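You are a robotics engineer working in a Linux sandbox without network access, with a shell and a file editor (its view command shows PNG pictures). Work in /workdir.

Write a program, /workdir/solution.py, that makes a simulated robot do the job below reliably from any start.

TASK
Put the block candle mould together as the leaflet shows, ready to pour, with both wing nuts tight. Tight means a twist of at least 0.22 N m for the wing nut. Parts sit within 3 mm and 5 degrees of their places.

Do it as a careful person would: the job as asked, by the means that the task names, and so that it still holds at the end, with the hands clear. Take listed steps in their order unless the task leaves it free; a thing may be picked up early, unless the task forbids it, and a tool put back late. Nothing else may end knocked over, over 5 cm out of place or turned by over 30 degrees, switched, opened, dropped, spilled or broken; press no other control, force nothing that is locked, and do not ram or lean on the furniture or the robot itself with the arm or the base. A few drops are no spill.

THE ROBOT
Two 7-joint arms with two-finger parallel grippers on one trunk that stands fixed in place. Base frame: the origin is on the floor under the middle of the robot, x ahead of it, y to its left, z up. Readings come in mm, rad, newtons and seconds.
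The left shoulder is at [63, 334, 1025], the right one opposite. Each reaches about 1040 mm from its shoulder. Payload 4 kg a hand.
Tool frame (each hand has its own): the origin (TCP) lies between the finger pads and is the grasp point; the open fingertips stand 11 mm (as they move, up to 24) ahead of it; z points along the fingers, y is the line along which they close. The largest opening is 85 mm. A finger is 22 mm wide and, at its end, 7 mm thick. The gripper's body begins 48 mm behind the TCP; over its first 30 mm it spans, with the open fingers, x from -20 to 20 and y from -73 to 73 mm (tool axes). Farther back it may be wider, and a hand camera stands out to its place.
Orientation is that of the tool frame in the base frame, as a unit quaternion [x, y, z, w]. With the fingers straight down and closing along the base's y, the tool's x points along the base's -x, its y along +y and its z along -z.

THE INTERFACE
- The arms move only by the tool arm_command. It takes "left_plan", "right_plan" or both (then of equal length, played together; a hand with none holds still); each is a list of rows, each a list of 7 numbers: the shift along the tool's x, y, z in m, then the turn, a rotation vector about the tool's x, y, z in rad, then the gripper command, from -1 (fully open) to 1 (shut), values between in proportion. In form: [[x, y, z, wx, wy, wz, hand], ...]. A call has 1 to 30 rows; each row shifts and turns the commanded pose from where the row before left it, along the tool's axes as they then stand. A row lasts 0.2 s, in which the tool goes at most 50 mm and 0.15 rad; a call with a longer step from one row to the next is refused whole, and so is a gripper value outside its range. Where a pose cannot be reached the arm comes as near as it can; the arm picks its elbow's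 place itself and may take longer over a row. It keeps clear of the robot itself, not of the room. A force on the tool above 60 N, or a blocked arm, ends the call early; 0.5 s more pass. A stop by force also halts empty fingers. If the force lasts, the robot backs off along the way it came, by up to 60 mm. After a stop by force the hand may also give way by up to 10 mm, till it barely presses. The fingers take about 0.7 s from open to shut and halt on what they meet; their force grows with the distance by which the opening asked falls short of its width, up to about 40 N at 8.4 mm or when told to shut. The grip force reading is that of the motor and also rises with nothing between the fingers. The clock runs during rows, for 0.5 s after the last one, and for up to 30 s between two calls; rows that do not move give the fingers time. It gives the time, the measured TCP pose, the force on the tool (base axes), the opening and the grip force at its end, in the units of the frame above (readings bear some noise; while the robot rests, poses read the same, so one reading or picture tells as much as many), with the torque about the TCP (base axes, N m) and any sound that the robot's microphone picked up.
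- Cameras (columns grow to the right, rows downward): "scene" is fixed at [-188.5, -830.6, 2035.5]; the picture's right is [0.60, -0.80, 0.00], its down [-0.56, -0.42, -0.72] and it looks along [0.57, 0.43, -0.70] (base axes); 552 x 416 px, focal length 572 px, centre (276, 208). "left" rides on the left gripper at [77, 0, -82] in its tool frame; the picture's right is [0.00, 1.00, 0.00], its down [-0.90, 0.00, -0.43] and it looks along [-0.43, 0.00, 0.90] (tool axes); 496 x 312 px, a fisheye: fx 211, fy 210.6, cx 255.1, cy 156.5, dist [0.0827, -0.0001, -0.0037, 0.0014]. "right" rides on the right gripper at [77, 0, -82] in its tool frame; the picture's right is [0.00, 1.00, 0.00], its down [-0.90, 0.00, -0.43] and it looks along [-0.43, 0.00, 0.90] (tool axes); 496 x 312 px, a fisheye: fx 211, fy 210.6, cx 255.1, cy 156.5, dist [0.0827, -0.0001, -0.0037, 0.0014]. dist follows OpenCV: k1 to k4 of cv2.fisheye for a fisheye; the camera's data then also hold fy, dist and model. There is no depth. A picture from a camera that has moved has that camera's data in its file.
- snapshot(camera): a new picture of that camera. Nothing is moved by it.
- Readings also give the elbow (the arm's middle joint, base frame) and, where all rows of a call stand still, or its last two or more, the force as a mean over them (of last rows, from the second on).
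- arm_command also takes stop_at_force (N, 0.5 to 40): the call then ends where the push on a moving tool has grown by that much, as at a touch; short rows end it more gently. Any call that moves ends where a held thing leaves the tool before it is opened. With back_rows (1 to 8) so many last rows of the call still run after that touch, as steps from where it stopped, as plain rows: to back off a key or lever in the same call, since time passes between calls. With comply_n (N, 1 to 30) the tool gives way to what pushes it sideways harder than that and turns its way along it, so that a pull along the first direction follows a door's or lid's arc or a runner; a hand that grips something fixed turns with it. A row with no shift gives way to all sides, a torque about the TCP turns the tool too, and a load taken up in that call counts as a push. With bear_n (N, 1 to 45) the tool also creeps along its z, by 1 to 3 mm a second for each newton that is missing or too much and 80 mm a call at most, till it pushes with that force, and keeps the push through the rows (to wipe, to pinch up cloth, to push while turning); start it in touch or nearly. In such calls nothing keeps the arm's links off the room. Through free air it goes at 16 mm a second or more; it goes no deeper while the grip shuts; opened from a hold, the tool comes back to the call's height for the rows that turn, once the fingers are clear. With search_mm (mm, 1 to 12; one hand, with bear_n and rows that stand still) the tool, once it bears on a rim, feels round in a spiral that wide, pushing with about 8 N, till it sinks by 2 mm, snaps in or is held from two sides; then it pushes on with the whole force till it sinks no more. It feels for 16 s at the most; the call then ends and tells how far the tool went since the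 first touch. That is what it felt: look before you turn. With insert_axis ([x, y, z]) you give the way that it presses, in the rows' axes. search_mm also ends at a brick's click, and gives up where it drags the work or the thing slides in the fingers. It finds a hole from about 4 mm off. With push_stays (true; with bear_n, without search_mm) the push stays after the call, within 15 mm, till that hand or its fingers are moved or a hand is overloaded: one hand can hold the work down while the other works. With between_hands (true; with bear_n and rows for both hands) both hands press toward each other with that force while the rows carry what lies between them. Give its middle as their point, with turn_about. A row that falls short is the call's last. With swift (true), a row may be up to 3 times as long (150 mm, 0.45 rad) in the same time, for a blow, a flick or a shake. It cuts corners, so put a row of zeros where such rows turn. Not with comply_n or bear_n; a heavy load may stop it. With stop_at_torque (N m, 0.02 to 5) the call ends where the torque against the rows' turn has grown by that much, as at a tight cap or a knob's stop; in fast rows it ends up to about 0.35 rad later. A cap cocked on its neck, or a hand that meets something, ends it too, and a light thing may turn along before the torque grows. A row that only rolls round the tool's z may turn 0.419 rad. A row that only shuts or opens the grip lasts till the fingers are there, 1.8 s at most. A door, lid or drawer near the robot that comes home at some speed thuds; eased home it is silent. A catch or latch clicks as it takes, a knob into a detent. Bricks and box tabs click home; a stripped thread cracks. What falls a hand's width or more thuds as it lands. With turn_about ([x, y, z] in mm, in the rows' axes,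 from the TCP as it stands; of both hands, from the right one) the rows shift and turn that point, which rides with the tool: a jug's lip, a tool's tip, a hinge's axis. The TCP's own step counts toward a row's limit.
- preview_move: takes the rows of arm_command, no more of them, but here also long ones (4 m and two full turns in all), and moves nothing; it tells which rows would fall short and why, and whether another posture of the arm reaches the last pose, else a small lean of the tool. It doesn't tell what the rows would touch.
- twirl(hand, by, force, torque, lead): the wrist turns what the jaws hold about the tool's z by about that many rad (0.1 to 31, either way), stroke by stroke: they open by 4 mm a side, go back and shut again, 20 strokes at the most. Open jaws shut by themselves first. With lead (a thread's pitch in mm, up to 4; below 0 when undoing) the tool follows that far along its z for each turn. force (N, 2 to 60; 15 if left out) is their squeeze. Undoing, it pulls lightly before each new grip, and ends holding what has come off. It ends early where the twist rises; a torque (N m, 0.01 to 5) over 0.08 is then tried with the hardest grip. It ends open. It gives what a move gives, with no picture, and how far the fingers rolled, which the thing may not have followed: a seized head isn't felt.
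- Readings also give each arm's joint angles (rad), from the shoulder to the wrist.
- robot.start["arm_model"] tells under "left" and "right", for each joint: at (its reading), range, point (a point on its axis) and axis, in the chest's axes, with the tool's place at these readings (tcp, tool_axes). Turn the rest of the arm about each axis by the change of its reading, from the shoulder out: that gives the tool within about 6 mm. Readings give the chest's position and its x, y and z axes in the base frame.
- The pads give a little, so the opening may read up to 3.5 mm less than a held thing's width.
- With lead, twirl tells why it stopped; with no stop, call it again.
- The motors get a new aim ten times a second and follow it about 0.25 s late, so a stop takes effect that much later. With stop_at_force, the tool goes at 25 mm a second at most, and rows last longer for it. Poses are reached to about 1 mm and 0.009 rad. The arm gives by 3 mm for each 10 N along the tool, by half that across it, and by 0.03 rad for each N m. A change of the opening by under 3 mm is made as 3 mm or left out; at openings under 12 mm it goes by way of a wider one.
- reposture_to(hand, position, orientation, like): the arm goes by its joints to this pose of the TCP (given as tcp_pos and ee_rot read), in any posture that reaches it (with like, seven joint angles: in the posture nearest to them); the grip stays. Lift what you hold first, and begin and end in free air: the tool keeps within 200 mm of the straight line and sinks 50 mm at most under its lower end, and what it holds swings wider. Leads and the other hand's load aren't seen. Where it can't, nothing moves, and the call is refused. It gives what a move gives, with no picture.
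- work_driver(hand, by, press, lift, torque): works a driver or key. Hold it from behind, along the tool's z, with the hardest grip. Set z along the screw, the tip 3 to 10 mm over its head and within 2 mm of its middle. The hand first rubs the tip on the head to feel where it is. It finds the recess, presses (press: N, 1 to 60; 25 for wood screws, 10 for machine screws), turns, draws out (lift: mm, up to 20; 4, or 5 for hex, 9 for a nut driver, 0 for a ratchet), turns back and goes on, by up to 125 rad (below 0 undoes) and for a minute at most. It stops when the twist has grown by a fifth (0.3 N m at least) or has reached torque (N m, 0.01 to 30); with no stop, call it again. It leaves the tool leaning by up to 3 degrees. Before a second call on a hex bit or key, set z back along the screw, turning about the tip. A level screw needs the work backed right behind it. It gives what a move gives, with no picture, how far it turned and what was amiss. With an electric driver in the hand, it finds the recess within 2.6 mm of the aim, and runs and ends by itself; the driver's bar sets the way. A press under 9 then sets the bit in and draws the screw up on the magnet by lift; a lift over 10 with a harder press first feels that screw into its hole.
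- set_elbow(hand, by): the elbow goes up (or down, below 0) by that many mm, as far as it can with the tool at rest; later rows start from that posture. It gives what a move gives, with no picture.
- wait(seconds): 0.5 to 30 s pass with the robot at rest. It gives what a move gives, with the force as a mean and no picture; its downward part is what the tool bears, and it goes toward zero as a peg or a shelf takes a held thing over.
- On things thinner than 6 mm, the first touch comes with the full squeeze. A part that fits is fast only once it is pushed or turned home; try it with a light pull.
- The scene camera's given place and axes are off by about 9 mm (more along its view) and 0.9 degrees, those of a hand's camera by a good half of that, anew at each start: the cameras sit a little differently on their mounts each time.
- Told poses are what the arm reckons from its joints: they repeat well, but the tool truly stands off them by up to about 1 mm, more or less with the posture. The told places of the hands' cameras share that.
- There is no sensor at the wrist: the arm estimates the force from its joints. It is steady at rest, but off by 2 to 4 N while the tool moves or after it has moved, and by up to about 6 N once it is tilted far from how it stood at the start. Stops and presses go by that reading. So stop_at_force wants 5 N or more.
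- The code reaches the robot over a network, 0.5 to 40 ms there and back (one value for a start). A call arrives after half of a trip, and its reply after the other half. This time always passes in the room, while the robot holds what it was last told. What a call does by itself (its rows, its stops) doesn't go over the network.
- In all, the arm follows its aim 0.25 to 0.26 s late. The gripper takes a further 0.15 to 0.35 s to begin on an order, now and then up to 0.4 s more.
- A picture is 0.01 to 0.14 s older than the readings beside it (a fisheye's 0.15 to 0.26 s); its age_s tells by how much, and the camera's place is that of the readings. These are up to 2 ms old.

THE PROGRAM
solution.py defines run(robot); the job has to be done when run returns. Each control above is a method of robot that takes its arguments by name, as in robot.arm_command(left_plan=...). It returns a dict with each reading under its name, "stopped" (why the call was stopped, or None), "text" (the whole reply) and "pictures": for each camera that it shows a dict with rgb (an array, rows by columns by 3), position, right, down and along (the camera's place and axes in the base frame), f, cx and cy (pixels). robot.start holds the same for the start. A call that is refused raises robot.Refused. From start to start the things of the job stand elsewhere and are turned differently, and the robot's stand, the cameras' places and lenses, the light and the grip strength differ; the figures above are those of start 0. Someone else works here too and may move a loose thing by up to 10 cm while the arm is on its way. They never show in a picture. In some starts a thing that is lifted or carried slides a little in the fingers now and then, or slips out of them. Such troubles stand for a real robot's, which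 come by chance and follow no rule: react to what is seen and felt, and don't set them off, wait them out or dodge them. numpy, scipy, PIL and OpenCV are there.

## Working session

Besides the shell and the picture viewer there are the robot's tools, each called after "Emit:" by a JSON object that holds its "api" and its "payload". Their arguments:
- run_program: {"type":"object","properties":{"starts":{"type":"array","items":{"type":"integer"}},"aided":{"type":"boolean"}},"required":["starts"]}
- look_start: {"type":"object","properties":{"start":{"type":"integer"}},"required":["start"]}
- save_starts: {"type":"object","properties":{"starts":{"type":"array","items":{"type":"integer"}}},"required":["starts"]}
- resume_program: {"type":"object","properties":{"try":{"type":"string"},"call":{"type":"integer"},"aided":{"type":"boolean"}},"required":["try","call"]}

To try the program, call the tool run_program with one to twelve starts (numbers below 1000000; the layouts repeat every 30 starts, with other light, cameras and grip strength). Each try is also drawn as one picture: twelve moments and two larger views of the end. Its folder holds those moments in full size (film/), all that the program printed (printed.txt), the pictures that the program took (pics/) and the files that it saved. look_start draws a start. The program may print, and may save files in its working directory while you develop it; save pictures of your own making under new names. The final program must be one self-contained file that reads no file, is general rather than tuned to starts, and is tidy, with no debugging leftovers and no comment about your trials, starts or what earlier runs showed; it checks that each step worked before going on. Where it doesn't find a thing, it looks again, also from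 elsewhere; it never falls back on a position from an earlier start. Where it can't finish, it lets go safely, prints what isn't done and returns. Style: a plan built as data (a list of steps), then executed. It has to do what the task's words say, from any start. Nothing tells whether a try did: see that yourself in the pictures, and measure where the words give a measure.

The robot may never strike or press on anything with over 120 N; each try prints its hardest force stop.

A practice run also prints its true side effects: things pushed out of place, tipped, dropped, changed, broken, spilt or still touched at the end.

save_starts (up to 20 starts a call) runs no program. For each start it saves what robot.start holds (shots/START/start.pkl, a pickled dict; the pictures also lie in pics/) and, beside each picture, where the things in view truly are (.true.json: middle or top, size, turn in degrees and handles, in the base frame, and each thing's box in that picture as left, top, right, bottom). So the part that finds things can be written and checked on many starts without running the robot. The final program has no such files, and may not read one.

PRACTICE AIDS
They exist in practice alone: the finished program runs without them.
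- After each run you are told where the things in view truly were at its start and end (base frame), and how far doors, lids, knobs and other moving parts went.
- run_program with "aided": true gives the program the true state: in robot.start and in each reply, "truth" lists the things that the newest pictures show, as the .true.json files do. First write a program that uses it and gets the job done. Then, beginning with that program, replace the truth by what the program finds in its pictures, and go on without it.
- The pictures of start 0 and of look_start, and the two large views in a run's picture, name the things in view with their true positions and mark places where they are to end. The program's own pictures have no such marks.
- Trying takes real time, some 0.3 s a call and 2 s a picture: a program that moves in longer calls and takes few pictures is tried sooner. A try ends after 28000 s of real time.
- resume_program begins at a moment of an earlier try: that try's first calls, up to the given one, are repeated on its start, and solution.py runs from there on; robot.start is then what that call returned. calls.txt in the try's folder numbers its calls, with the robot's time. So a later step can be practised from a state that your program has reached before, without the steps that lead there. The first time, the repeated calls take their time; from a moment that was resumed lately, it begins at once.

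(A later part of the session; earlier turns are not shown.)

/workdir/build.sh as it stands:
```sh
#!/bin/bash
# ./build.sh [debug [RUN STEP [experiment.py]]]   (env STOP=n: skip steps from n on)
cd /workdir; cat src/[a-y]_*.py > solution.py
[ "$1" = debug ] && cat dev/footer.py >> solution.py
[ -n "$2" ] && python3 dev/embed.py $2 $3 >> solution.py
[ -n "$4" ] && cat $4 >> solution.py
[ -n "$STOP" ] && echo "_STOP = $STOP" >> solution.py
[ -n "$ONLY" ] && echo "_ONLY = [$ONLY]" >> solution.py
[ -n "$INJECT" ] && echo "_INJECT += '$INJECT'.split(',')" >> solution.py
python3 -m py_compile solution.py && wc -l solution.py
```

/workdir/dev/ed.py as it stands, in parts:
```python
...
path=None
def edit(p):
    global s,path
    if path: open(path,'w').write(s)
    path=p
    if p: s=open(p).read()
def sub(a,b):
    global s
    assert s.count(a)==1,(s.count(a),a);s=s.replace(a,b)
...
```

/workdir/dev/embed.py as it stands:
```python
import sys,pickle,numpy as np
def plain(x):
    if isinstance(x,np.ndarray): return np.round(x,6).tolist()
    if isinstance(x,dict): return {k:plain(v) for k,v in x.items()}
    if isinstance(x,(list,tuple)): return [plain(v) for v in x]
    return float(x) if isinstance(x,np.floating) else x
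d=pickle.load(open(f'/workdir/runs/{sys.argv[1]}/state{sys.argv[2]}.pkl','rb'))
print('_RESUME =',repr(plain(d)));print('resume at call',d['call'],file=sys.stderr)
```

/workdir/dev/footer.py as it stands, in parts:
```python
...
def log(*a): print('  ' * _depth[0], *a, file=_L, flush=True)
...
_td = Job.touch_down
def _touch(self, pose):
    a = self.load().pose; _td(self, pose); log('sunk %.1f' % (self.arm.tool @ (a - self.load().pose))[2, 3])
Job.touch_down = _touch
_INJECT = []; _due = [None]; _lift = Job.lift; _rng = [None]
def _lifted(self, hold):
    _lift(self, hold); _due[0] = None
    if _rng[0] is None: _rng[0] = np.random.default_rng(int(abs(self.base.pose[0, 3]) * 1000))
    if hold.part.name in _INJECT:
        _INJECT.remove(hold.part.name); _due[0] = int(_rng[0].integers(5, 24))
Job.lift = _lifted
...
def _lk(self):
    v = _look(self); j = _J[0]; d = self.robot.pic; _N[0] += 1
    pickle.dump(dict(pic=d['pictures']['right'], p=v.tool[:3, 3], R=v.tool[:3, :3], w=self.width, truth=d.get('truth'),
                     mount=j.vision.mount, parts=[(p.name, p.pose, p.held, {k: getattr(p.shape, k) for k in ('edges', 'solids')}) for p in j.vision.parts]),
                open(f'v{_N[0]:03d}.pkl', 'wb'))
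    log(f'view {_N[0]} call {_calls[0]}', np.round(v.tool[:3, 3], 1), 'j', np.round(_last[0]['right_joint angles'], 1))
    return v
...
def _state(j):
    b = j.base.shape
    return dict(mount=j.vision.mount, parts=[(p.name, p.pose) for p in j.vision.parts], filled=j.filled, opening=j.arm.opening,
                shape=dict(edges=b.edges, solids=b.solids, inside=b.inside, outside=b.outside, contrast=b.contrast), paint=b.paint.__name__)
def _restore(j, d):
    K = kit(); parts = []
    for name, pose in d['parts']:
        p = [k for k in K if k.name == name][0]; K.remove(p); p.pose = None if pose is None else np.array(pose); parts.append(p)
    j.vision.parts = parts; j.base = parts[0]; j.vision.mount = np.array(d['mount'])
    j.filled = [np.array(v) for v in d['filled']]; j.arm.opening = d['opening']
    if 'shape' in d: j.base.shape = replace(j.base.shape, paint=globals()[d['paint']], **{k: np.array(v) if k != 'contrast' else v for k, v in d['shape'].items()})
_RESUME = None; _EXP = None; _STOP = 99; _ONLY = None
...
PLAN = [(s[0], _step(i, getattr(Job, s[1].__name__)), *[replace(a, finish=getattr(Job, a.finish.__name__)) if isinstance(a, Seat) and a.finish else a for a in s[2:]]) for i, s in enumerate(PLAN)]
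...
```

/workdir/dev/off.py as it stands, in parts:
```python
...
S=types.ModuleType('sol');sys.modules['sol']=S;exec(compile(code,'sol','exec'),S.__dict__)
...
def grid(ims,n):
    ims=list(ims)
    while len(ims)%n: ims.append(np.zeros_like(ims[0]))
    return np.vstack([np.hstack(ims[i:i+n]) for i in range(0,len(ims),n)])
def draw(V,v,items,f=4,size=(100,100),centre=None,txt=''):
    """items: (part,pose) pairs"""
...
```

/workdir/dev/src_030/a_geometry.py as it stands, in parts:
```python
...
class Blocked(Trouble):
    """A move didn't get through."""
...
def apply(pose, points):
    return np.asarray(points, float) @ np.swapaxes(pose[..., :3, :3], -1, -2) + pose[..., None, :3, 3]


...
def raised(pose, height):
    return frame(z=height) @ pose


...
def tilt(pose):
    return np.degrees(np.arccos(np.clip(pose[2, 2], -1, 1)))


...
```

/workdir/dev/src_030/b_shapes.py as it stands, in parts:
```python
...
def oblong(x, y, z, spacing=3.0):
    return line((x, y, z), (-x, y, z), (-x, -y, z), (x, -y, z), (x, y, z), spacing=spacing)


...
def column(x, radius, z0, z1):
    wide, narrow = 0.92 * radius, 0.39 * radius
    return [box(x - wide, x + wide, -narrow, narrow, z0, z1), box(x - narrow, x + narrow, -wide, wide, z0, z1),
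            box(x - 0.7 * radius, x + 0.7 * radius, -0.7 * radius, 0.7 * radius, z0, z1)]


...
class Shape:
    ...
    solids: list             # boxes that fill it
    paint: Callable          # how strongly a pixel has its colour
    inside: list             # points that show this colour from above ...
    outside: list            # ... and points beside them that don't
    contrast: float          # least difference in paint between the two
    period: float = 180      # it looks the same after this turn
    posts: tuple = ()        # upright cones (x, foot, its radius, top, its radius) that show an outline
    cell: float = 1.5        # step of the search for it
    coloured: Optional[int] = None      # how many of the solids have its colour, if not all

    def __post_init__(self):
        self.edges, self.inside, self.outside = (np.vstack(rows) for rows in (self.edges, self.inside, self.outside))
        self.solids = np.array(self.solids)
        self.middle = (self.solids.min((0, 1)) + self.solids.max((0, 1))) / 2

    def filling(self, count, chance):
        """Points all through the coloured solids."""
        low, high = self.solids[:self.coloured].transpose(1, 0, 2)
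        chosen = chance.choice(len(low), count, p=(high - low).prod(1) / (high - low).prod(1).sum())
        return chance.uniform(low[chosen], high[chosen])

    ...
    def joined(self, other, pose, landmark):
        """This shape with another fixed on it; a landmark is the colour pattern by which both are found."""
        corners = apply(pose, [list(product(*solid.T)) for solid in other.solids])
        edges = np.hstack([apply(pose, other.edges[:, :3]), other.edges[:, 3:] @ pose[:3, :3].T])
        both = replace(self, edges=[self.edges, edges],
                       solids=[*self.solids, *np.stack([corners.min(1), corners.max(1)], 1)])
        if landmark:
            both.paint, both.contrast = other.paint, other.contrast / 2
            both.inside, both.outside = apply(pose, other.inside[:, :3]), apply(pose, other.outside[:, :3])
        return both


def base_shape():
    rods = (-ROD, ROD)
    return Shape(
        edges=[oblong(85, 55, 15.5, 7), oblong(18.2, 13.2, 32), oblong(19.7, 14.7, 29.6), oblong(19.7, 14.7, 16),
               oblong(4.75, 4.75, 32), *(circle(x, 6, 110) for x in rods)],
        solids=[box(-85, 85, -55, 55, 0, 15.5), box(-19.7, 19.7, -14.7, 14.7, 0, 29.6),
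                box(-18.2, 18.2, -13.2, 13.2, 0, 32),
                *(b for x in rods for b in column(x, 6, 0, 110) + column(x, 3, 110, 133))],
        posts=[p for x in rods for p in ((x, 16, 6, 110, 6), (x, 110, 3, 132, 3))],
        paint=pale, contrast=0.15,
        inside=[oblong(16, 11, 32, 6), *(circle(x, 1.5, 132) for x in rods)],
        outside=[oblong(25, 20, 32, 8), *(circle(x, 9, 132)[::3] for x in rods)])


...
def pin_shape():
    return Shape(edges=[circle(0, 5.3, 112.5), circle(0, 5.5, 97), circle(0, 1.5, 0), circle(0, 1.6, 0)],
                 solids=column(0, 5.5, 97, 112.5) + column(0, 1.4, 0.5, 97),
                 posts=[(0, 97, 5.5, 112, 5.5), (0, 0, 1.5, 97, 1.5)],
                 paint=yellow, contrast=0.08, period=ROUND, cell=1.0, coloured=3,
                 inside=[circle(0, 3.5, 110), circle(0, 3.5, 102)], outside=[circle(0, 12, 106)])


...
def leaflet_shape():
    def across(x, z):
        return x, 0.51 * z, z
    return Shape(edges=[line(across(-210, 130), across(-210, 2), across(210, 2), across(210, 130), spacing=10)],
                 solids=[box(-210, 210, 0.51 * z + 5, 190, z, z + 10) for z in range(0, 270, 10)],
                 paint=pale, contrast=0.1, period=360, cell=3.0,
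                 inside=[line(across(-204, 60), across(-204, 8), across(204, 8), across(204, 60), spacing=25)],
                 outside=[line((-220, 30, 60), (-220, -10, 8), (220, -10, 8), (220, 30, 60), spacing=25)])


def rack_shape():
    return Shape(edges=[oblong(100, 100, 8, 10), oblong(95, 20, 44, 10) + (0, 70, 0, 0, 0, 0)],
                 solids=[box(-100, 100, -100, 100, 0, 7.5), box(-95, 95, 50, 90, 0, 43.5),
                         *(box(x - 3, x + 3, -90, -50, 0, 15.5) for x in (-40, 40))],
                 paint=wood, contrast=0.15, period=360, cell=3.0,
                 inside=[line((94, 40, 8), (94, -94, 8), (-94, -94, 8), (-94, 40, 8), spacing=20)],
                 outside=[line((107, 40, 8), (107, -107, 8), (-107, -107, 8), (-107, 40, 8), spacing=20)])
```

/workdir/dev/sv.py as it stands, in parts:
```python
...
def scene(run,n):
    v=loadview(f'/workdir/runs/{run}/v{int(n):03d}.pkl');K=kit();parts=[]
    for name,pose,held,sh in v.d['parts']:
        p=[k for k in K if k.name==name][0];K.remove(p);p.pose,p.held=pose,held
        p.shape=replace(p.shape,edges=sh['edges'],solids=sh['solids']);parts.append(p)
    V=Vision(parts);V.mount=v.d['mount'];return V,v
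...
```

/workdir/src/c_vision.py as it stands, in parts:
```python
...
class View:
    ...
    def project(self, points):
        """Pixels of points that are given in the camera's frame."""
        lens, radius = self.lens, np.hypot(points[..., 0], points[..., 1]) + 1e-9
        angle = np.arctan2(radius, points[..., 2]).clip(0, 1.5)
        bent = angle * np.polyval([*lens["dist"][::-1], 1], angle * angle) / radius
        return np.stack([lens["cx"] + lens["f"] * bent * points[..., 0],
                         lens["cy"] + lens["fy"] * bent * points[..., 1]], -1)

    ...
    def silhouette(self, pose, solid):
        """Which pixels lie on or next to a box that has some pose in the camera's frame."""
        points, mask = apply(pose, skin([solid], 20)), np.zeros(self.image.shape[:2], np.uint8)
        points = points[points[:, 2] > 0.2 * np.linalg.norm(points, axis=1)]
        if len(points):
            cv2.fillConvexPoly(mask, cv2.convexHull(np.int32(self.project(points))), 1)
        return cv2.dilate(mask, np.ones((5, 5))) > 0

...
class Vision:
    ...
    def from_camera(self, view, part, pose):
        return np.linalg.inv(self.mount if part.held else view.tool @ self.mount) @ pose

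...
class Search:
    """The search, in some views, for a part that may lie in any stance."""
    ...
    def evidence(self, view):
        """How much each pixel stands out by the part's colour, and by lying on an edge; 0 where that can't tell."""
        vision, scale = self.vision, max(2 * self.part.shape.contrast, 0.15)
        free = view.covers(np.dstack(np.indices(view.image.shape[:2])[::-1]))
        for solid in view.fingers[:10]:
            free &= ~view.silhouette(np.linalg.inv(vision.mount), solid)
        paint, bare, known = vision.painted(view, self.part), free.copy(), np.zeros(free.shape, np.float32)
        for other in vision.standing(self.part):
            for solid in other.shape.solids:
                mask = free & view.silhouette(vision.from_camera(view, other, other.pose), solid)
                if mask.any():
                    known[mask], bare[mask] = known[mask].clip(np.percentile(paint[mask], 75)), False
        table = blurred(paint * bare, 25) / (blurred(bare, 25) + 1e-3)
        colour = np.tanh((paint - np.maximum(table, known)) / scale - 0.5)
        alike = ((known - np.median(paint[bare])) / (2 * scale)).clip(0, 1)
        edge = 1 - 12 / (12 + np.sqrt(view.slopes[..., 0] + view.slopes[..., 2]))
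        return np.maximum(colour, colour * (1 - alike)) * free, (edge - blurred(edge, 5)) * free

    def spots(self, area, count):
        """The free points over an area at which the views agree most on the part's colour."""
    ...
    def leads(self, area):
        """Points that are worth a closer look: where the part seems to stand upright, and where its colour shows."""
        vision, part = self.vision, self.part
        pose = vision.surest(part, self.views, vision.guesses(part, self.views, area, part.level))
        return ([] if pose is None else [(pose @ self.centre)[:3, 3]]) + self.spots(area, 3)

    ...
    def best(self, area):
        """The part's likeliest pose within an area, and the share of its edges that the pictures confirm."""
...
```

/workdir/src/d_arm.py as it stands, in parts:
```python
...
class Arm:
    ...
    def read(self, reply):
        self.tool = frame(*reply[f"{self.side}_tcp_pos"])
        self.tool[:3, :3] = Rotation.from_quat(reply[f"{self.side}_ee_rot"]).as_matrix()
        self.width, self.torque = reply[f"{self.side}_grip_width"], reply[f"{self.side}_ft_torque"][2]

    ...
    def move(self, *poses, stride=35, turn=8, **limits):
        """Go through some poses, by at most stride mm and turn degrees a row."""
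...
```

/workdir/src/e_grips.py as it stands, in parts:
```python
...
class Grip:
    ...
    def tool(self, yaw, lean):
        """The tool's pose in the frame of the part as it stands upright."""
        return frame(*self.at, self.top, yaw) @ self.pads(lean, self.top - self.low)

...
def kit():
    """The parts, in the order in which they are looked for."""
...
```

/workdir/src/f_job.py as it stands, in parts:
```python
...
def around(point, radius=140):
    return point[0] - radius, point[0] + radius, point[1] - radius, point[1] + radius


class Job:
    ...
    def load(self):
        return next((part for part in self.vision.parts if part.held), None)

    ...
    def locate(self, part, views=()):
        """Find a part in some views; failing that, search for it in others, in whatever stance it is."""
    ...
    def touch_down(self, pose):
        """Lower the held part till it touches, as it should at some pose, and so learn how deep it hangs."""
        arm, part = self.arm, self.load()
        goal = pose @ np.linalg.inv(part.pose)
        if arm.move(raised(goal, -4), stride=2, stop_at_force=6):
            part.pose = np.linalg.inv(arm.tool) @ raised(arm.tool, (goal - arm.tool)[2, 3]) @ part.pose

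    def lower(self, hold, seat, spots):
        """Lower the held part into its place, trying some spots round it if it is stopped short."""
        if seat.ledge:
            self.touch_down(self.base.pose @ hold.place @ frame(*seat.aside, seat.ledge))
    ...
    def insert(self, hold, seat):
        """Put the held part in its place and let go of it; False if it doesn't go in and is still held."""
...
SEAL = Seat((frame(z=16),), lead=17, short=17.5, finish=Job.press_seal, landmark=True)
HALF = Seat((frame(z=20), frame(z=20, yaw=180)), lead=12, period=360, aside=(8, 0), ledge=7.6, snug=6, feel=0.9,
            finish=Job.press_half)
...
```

View /workdir/view/a.png

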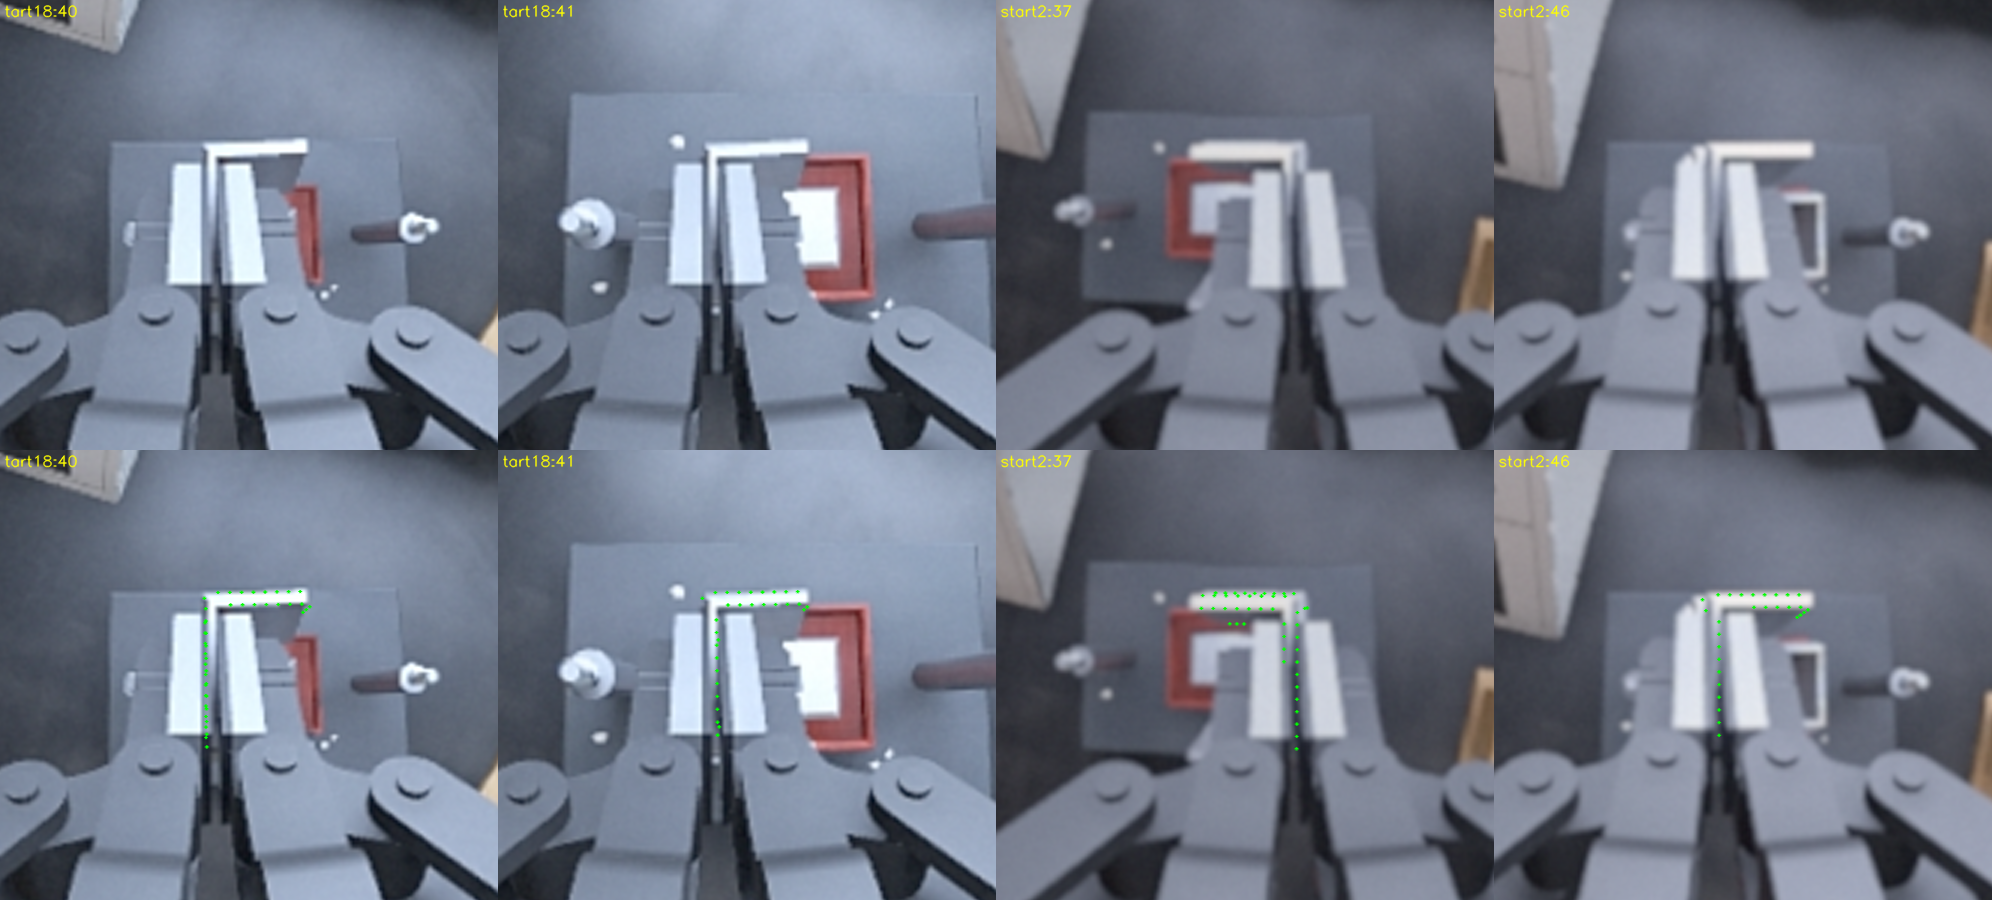

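```bash
cd /workdir && cat > /tmp/e.py <<'EOF'
from ed import *
edit('src/b_shapes.py')
sub('''    coloured: Optional[int] = None      # how many of the solids have its colour, if not all
''','''    tints: tuple = ()        # the paints of the first solids, if not that of the whole; None may look like any
''')
sub('''        self.solids = np.array(self.solids)
''','''        self.solids = np.array(self.solids)
        self.tints += (self.paint,) * (len(self.solids) - len(self.tints))
''')
sub('''        low, high = self.solids[:self.coloured].transpose(1, 0, 2)''','''        low, high = self.solids[[tint is self.paint for tint in self.tints]].transpose(1, 0, 2)''')
sub('''        both = replace(self, edges=[self.edges, edges],
''','''        both = replace(self, edges=[self.edges, edges], tints=self.tints + other.tints,
''')
sub('''        paint=pale, contrast=0.15,
        inside=[oblong(16''','''        paint=pale, contrast=0.15, tints=(None,),
        inside=[oblong(16''')
sub('''solids=column(0, 5.5, 97, 112.5) + column(0, 1.4, 0.5, 97),''','''solids=column(0, 1.4, 0.5, 97) + column(0, 5.5, 97, 112.5),''')
sub('''cell=1.0, coloured=3,''','''cell=1.0, tints=(pale,) * 3,''')
sub('''                 paint=pale, contrast=0.1, period=360, cell=3.0,''','''                 paint=pale, contrast=0.1, period=360, cell=3.0, tints=(None,) * 27,''')
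sub('''                 paint=wood, contrast=0.15, period=360, cell=3.0,''','''                 paint=wood, contrast=0.15, period=360, cell=3.0, tints=(None,) * 4,''')
edit('src/c_vision.py')
sub('''            for solid in other.shape.solids:
                mask = free & view.silhouette(vision.from_camera(view, other, other.pose), solid)
''','''            for solid in other.shape.solids[[tint in (None, self.part.shape.paint) for tint in other.shape.tints]]:
                mask = free & view.silhouette(vision.from_camera(view, other, other.pose), solid)
''')
edit('src/f_job.py')
sub('''        if arm.move(raised(goal, -4), stride=2, stop_at_force=6):
            part.pose = np.linalg.inv(arm.tool) @ raised(arm.tool, (goal - arm.tool)[2, 3]) @ part.pose
''','''        arm.move(raised(goal, -4), stride=2, stop_at_force=6)
        sunk = (arm.tool - goal)[2, 3]
        part.pose = np.linalg.inv(arm.tool) @ raised(arm.tool, -sunk) @ part.pose
        if abs(sunk) > 4.5:
            raise Blocked("the part has to be taken anew")
''')
sub('ledge=7.6','ledge=8.4')
edit('dev/footer.py')
sub('''    a = self.load().pose; _td(self, pose); log('sunk %.1f' % (self.arm.tool @ (a - self.load().pose))[2, 3])''',
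'''    a = self.load().pose
    try: _td(self, pose)
    finally:
        if self.load(): log('sunk %.1f' % (self.arm.tool @ (a - self.load().pose))[2, 3])''')
sub('''{k: getattr(p.shape, k) for k in ('edges', 'solids')})''','''dict(edges=p.shape.edges, solids=p.shape.solids, tints=[t and t.__name__ for t in p.shape.tints]))''')
sub('''paint=b.paint.__name__)''','''paint=b.paint.__name__, tints=[t and t.__name__ for t in b.tints])''')
sub('''paint=globals()[d['paint']], **''','''paint=globals()[d['paint']], tints=tuple(t and globals()[t] for t in d.get('tints', [None])), **''')
edit('dev/sv.py')
sub('''        p.shape=replace(p.shape,edges=sh['edges'],solids=sh['solids']);parts.append(p)''',
'''        tints=tuple(t and globals()[t] for t in sh['tints']) if 'tints' in sh else p.shape.tints
        if 'tints' not in sh and name=='base':
            left=[q[0] for q in v.d['parts']]
            for st in PLAN[2:]:
                if len(st)>2 and len(tints)<len(sh['solids']): tints+=[k for k in kit() if k.name==st[2]][0].shape.tints
        if 'tints' in sh or name!='pin': p.shape=replace(p.shape,edges=sh['edges'],solids=sh['solids'],tints=tints[:len(sh['solids'])])
        parts.append(p)''')
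edit(None)
EOF
PYTHONPATH=dev python3 /tmp/e.py; cat > dev/t25.py <<'EOF'
"""replay searches: t25.py PATTERN [names] [-l]; only those whose spot is near a true lost part; -l: leads of the first sweep"""
import sys,time,re;sys.path.insert(0,'/workdir/dev')
from sv import *
from multiprocessing import Pool
def lost(V,name):
    c=[p for p in V.parts if p.name==name];return ([p for p in c if p.pose is not None and (tilt(p.pose)>0.01 or p.level and abs(p.pose[2,3]-900)<1e-6)] or c)[0]
def truth_of(V,part,views):
    T=[t for v in views for t in v.truth if part.name.split()[0] in t['name'] and 'yaw' in t and not (part.name=='half' and t['tilt']==0 and abs(t['centre'][2]-965)<1)]
    others=[apply(p.pose,[p.shape.middle])[0] for p in V.parts if p is not part and p.name==part.name]
    return [t for t in T if all(np.linalg.norm(o-t['centre'])>12 for o in others) and not (part.name=='nut' and t['tilt']<2 and abs(t['centre'][2]-1031)<2)]
def one(job):
    run,name,n,spot,old=job;V,v=scene(run,n);views=[scene(run,n-2)[1],scene(run,n-1)[1],v];part=lost(V,name)
    T=truth_of(V,part,views)
    if not T: return
    t=T[0];t0=time.time();S=Search(V,part,views)
    if spot is None:
        L=S.leads(around(apply(part.pose,[part.shape.middle])[0],170))
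        return '%s %d %s t%d %s'%(run,n,name,t['tilt'],t['centre'])+' leads '+str([int(np.hypot(*(p[:2]-t['centre'][:2]))) for p in L])
    d=np.hypot(*(spot-t['centre'][:2]))
    if d>60 and '-a' not in sys.argv: return
    pose,m=S.best(around(spot,45));o=''
    if m:
        e=np.linalg.norm(apply(pose,[part.shape.middle])[0]-t['centre']);a=min(abs(tilt(pose)-t['tilt']),abs(180-tilt(pose)-t['tilt']) if part.reversible else 999)
        o='e%.1f/%.0f %s'%(e,a,'BAD' if e>4 or a>8 else '')
    return '%s %d %s t%d z%d d%.0f was %s now m%.2f %s %.0fs'%(run,n,name,t['tilt'],t['centre'][2],d,old,m,o,time.time()-t0)
jobs=[]
for f in sorted(glob.glob(f'runs/{sys.argv[1]}/log.txt')):
    L=open(f).read();run=f.split('/')[1]
    if '-l' in sys.argv: jobs+=[(run,m[1],int(m[2])+2,None,'') for m in re.finditer(r'>let_go (\D+?) 0\n\s*>locate.*\n\s*view (\d+)',L)]
    else: jobs+=[(run,m[2],int(m[1]),np.array([float(m[4]),float(m[5])]),m[3]) for m in re.finditer(r'view (\d+) .*\n\s*search (\D+?) m([\d.]+) \[ *(-?[\d.]+) +(-?[\d.]+)',L)]
if len(sys.argv)>2 and sys.argv[2][0]!='-': jobs=[j for j in jobs if j[1].split()[0] in sys.argv[2].split(',')]
if __name__=='__main__':
    cv2.setNumThreads(1)
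    for r in Pool(2).imap(one,jobs):
        if r: print(r,flush=True)
EOF
export OMP_NUM_THREADS=1 OPENBLAS_NUM_THREADS=1; python3 dev/t25.py '031_*' half -l; python3 dev/t25.py '031_start[123]*' half | cut -c5- | head -50
```

```text
031_start0 23 half t0 [655.0, 78.0, 945.0] leads [0, 5, 38, 45]
031_start1 23 half t90 [630.0, 77.0, 914.0] leads [5, 29, 80]
031_start12 24 half t90 [647.0, 40.0, 914.0] leads [4, 21, 68]
031_start14 23 half t9 [625.0, -195.0, 976.0] leads [12, 29, 240]
031_start18 31 half t60 [708.0, -11.0, 942.0] leads [29, 58, 65]
031_start18 45 half t60 [708.0, -11.0, 942.0] leads [159, 33, 63, 44]
031_start2 31 half t0 [651.0, 61.0, 945.0] leads [1, 6, 16, 44]
031_start25 24 half t34 [630.0, -193.0, 965.0] leads [36, 39, 202]
031_start29 24 half t55 [639.0, -204.0, 957.0] leads [237, 214, 254]
031_start29 69 half t55 [639.0, -204.0, 957.0] leads [105, 41, 23]
031_start3 24 half t56 [646.0, -222.0, 957.0] leads [19, 1, 246]
031_start9 23 half t94 [657.0, -65.0, 913.0] leads [10, 30, 72]
start1 26 half t90 z914 d5 was 0.69 now m0.67 e2.5/1  3s
start1 43 half t90 z914 d6 was 0.72 now m0.72 e2.1/0  3s
start1 52 half t0 z945 d2 was 0.80 now m0.80 e2.1/0  3s
start12 27 half t90 z914 d4 was 0.61 now m0.61 e0.7/2  3s
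start12 30 half t90 z914 d21 was 0.65 now m0.65 e0.4/2  3s
start12 47 half t90 z914 d4 was 0.62 now m0.62 e1.1/1  3s
start12 50 half t90 z914 d10 was 0.63 now m0.61 e0.8/1  3s
start12 62 half t90 z914 d3 was 0.65 now m0.63 e3.1/1  3s
start12 71 half t0 z945 d1 was 0.73 now m0.72 e0.7/0  3s
start14 26 half t9 z976 d13 was 0.37 now m0.40 e25.8/16 BAD 3s
start14 29 half t9 z976 d30 was 0.36 now m0.41 e24.2/25 BAD 2s
start14 46 half t9 z976 d15 was 0.35 now m0.45 e24.7/9 BAD 2s
start14 69 half t9 z976 d13 was 0.41 now m0.46 e46.3/137 BAD 2s
start14 72 half t9 z976 d34 was 0.39 now m0.41 e34.6/17 BAD 2s
start14 89 half t9 z976 d9 was 0.36 now m0.47 e45.1/136 BAD 3s
start18 34 half t60 z942 d30 was 0.53 now m0.83 e0.7/0  2s
start18 37 half t60 z942 d54 was 0.75 now m0.86 e1.0/0  3s
start2 34 half t0 z945 d1 was 0.71 now m0.71 e0.3/0  3s
start25 27 half t34 z965 d41 was 0.40 now m0.48 e14.2/103 BAD 2s
start25 30 half t34 z965 d20 was 0.00 now m0.39 e13.0/92 BAD 2s
start25 47 half t34 z965 d15 was 0.00 now m0.40 e13.6/24 BAD 2s
start25 70 half t34 z965 d41 was 0.00 now m0.36 e40.6/121 BAD 2s
start25 73 half t34 z965 d39 was 0.49 now m0.43 e13.2/103 BAD 2s
start25 90 half t34 z965 d15 was 0.41 now m0.39 e16.8/65 BAD 2s
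start3 27 half t56 z957 d27 was 0.36 now m0.48 e17.8/60 BAD 2s
start3 33 half t56 z957 d5 was 0.35 now m0.34 e14.8/65 BAD 2s
```

```bash
cd /workdir && cat > dev/t26.py <<'EOF'
"""show the evidence of a search: t26.py name run n [run n ...]"""
import sys;sys.path.insert(0,'/workdir/dev')
name=sys.argv[1];a=sys.argv[2:];sys.argv=['x','none']
from t25 import *
ims=[]
for run,n in zip(a[::2],map(int,a[1::2])):
    V,v=scene(run,n);views=[scene(run,n-2)[1],scene(run,n-1)[1],v];part=lost(V,name);t=truth_of(V,part,views)[0]
    S=Search(V,part,views);pose,m=S.best(around(t['centre'],45));print(run,n,m,t['centre'],t['tilt'],apply(pose,[part.shape.middle]),tilt(pose),S.spots(around(t['centre'],45),2))
    for w,c in zip(views,S.colours):
        ce=w.project(apply(np.linalg.inv(w.tool@V.mount),[t['centre']]))[0]
        ims.append(draw(V,w,[(part,pose)],2,(125,125),ce));im=w.image;w.image=np.dstack([(c*.5+.5)**1.33*255]*3);ims.append(draw(V,w,[],2,(125,125),ce));w.image=im
cv2.imwrite('/workdir/view/a.png',grid(ims,6))
EOF
python3 dev/t26.py half 031_start14 26 031_start25 30 031_start3 33 031_start29 72
```

```text
031_start14 26 0.396052 [625.0, -195.0, 976.0] 9 [[ 633.08 -208.05  955.3 ]] 25.247876172161078 [array([ 636., -196., 1020.]), array([ 644., -188.,  945.])]
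031_start25 30 0.38587642 [630.0, -193.0, 965.0] 34 [[ 641.79 -194.66  959.84]] 125.81513381055558 [array([ 625., -206., 1035.]), array([ 649., -174.,  970.])]
031_start3 33 0.3617538 [646.0, -222.0, 957.0] 56 [[ 646.88 -212.27  951.59]] 143.61430947382107 [array([ 653., -219., 1010.]), array([ 661., -203.,  935.])]
031_start29 72 0.5146091255996924 [639.0, -204.0, 957.0] 55 [[ 647.97 -191.82  966.93]] 57.51686889664739 [array([ 654., -249.,  940.]), array([ 646., -185.,  980.])]
```

View /workdir/view/a.png

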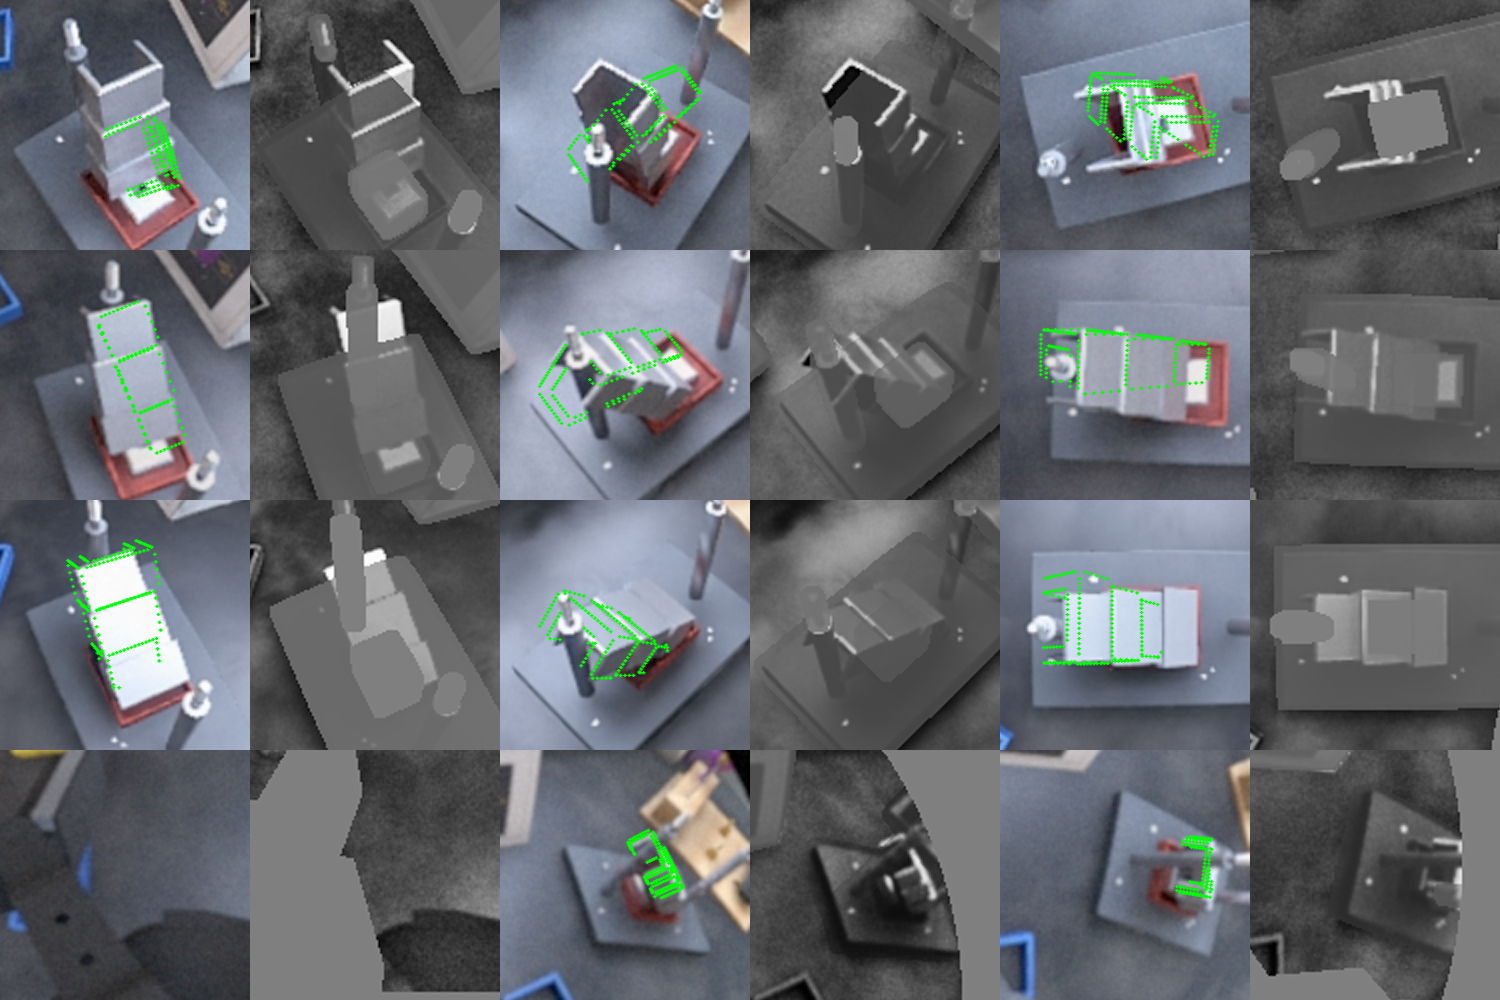

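```bash
cd /workdir && sed -i 's/integers(5, 24)/integers(4, 17)/' dev/footer.py && ONLY=7,8,9,11,12 INJECT=bridge,nut,pin,funnel ./build.sh debug && cat > sum.sh <<'EOF'
#!/bin/bash
# sum.sh RUN [lines]: the recovery events of each start
for d in /workdir/runs/$1*; do echo "--- ${d##*_}"; grep -h 'INJECT\|SLIP\|search \|make_room\|FAILED\|Blocked\|Traceback' $d/log.txt | uniq | sed 's/  */ /g; s/\[call.*//; s/play {.*SLIP/SLIP/; s/\[ /[/g; s/\.0//g; s/\. / /g; s/\.\]/]/g; s/ \[[-0-9]* [-0-9]*\] / /; s/, / /g; s/\[(\[/T[/g; s/)\]$//' | cut -c1-110 | head -${2:-14}; done
EOF
chmod +x sum.sh
```

```text
1806 solution.py
```

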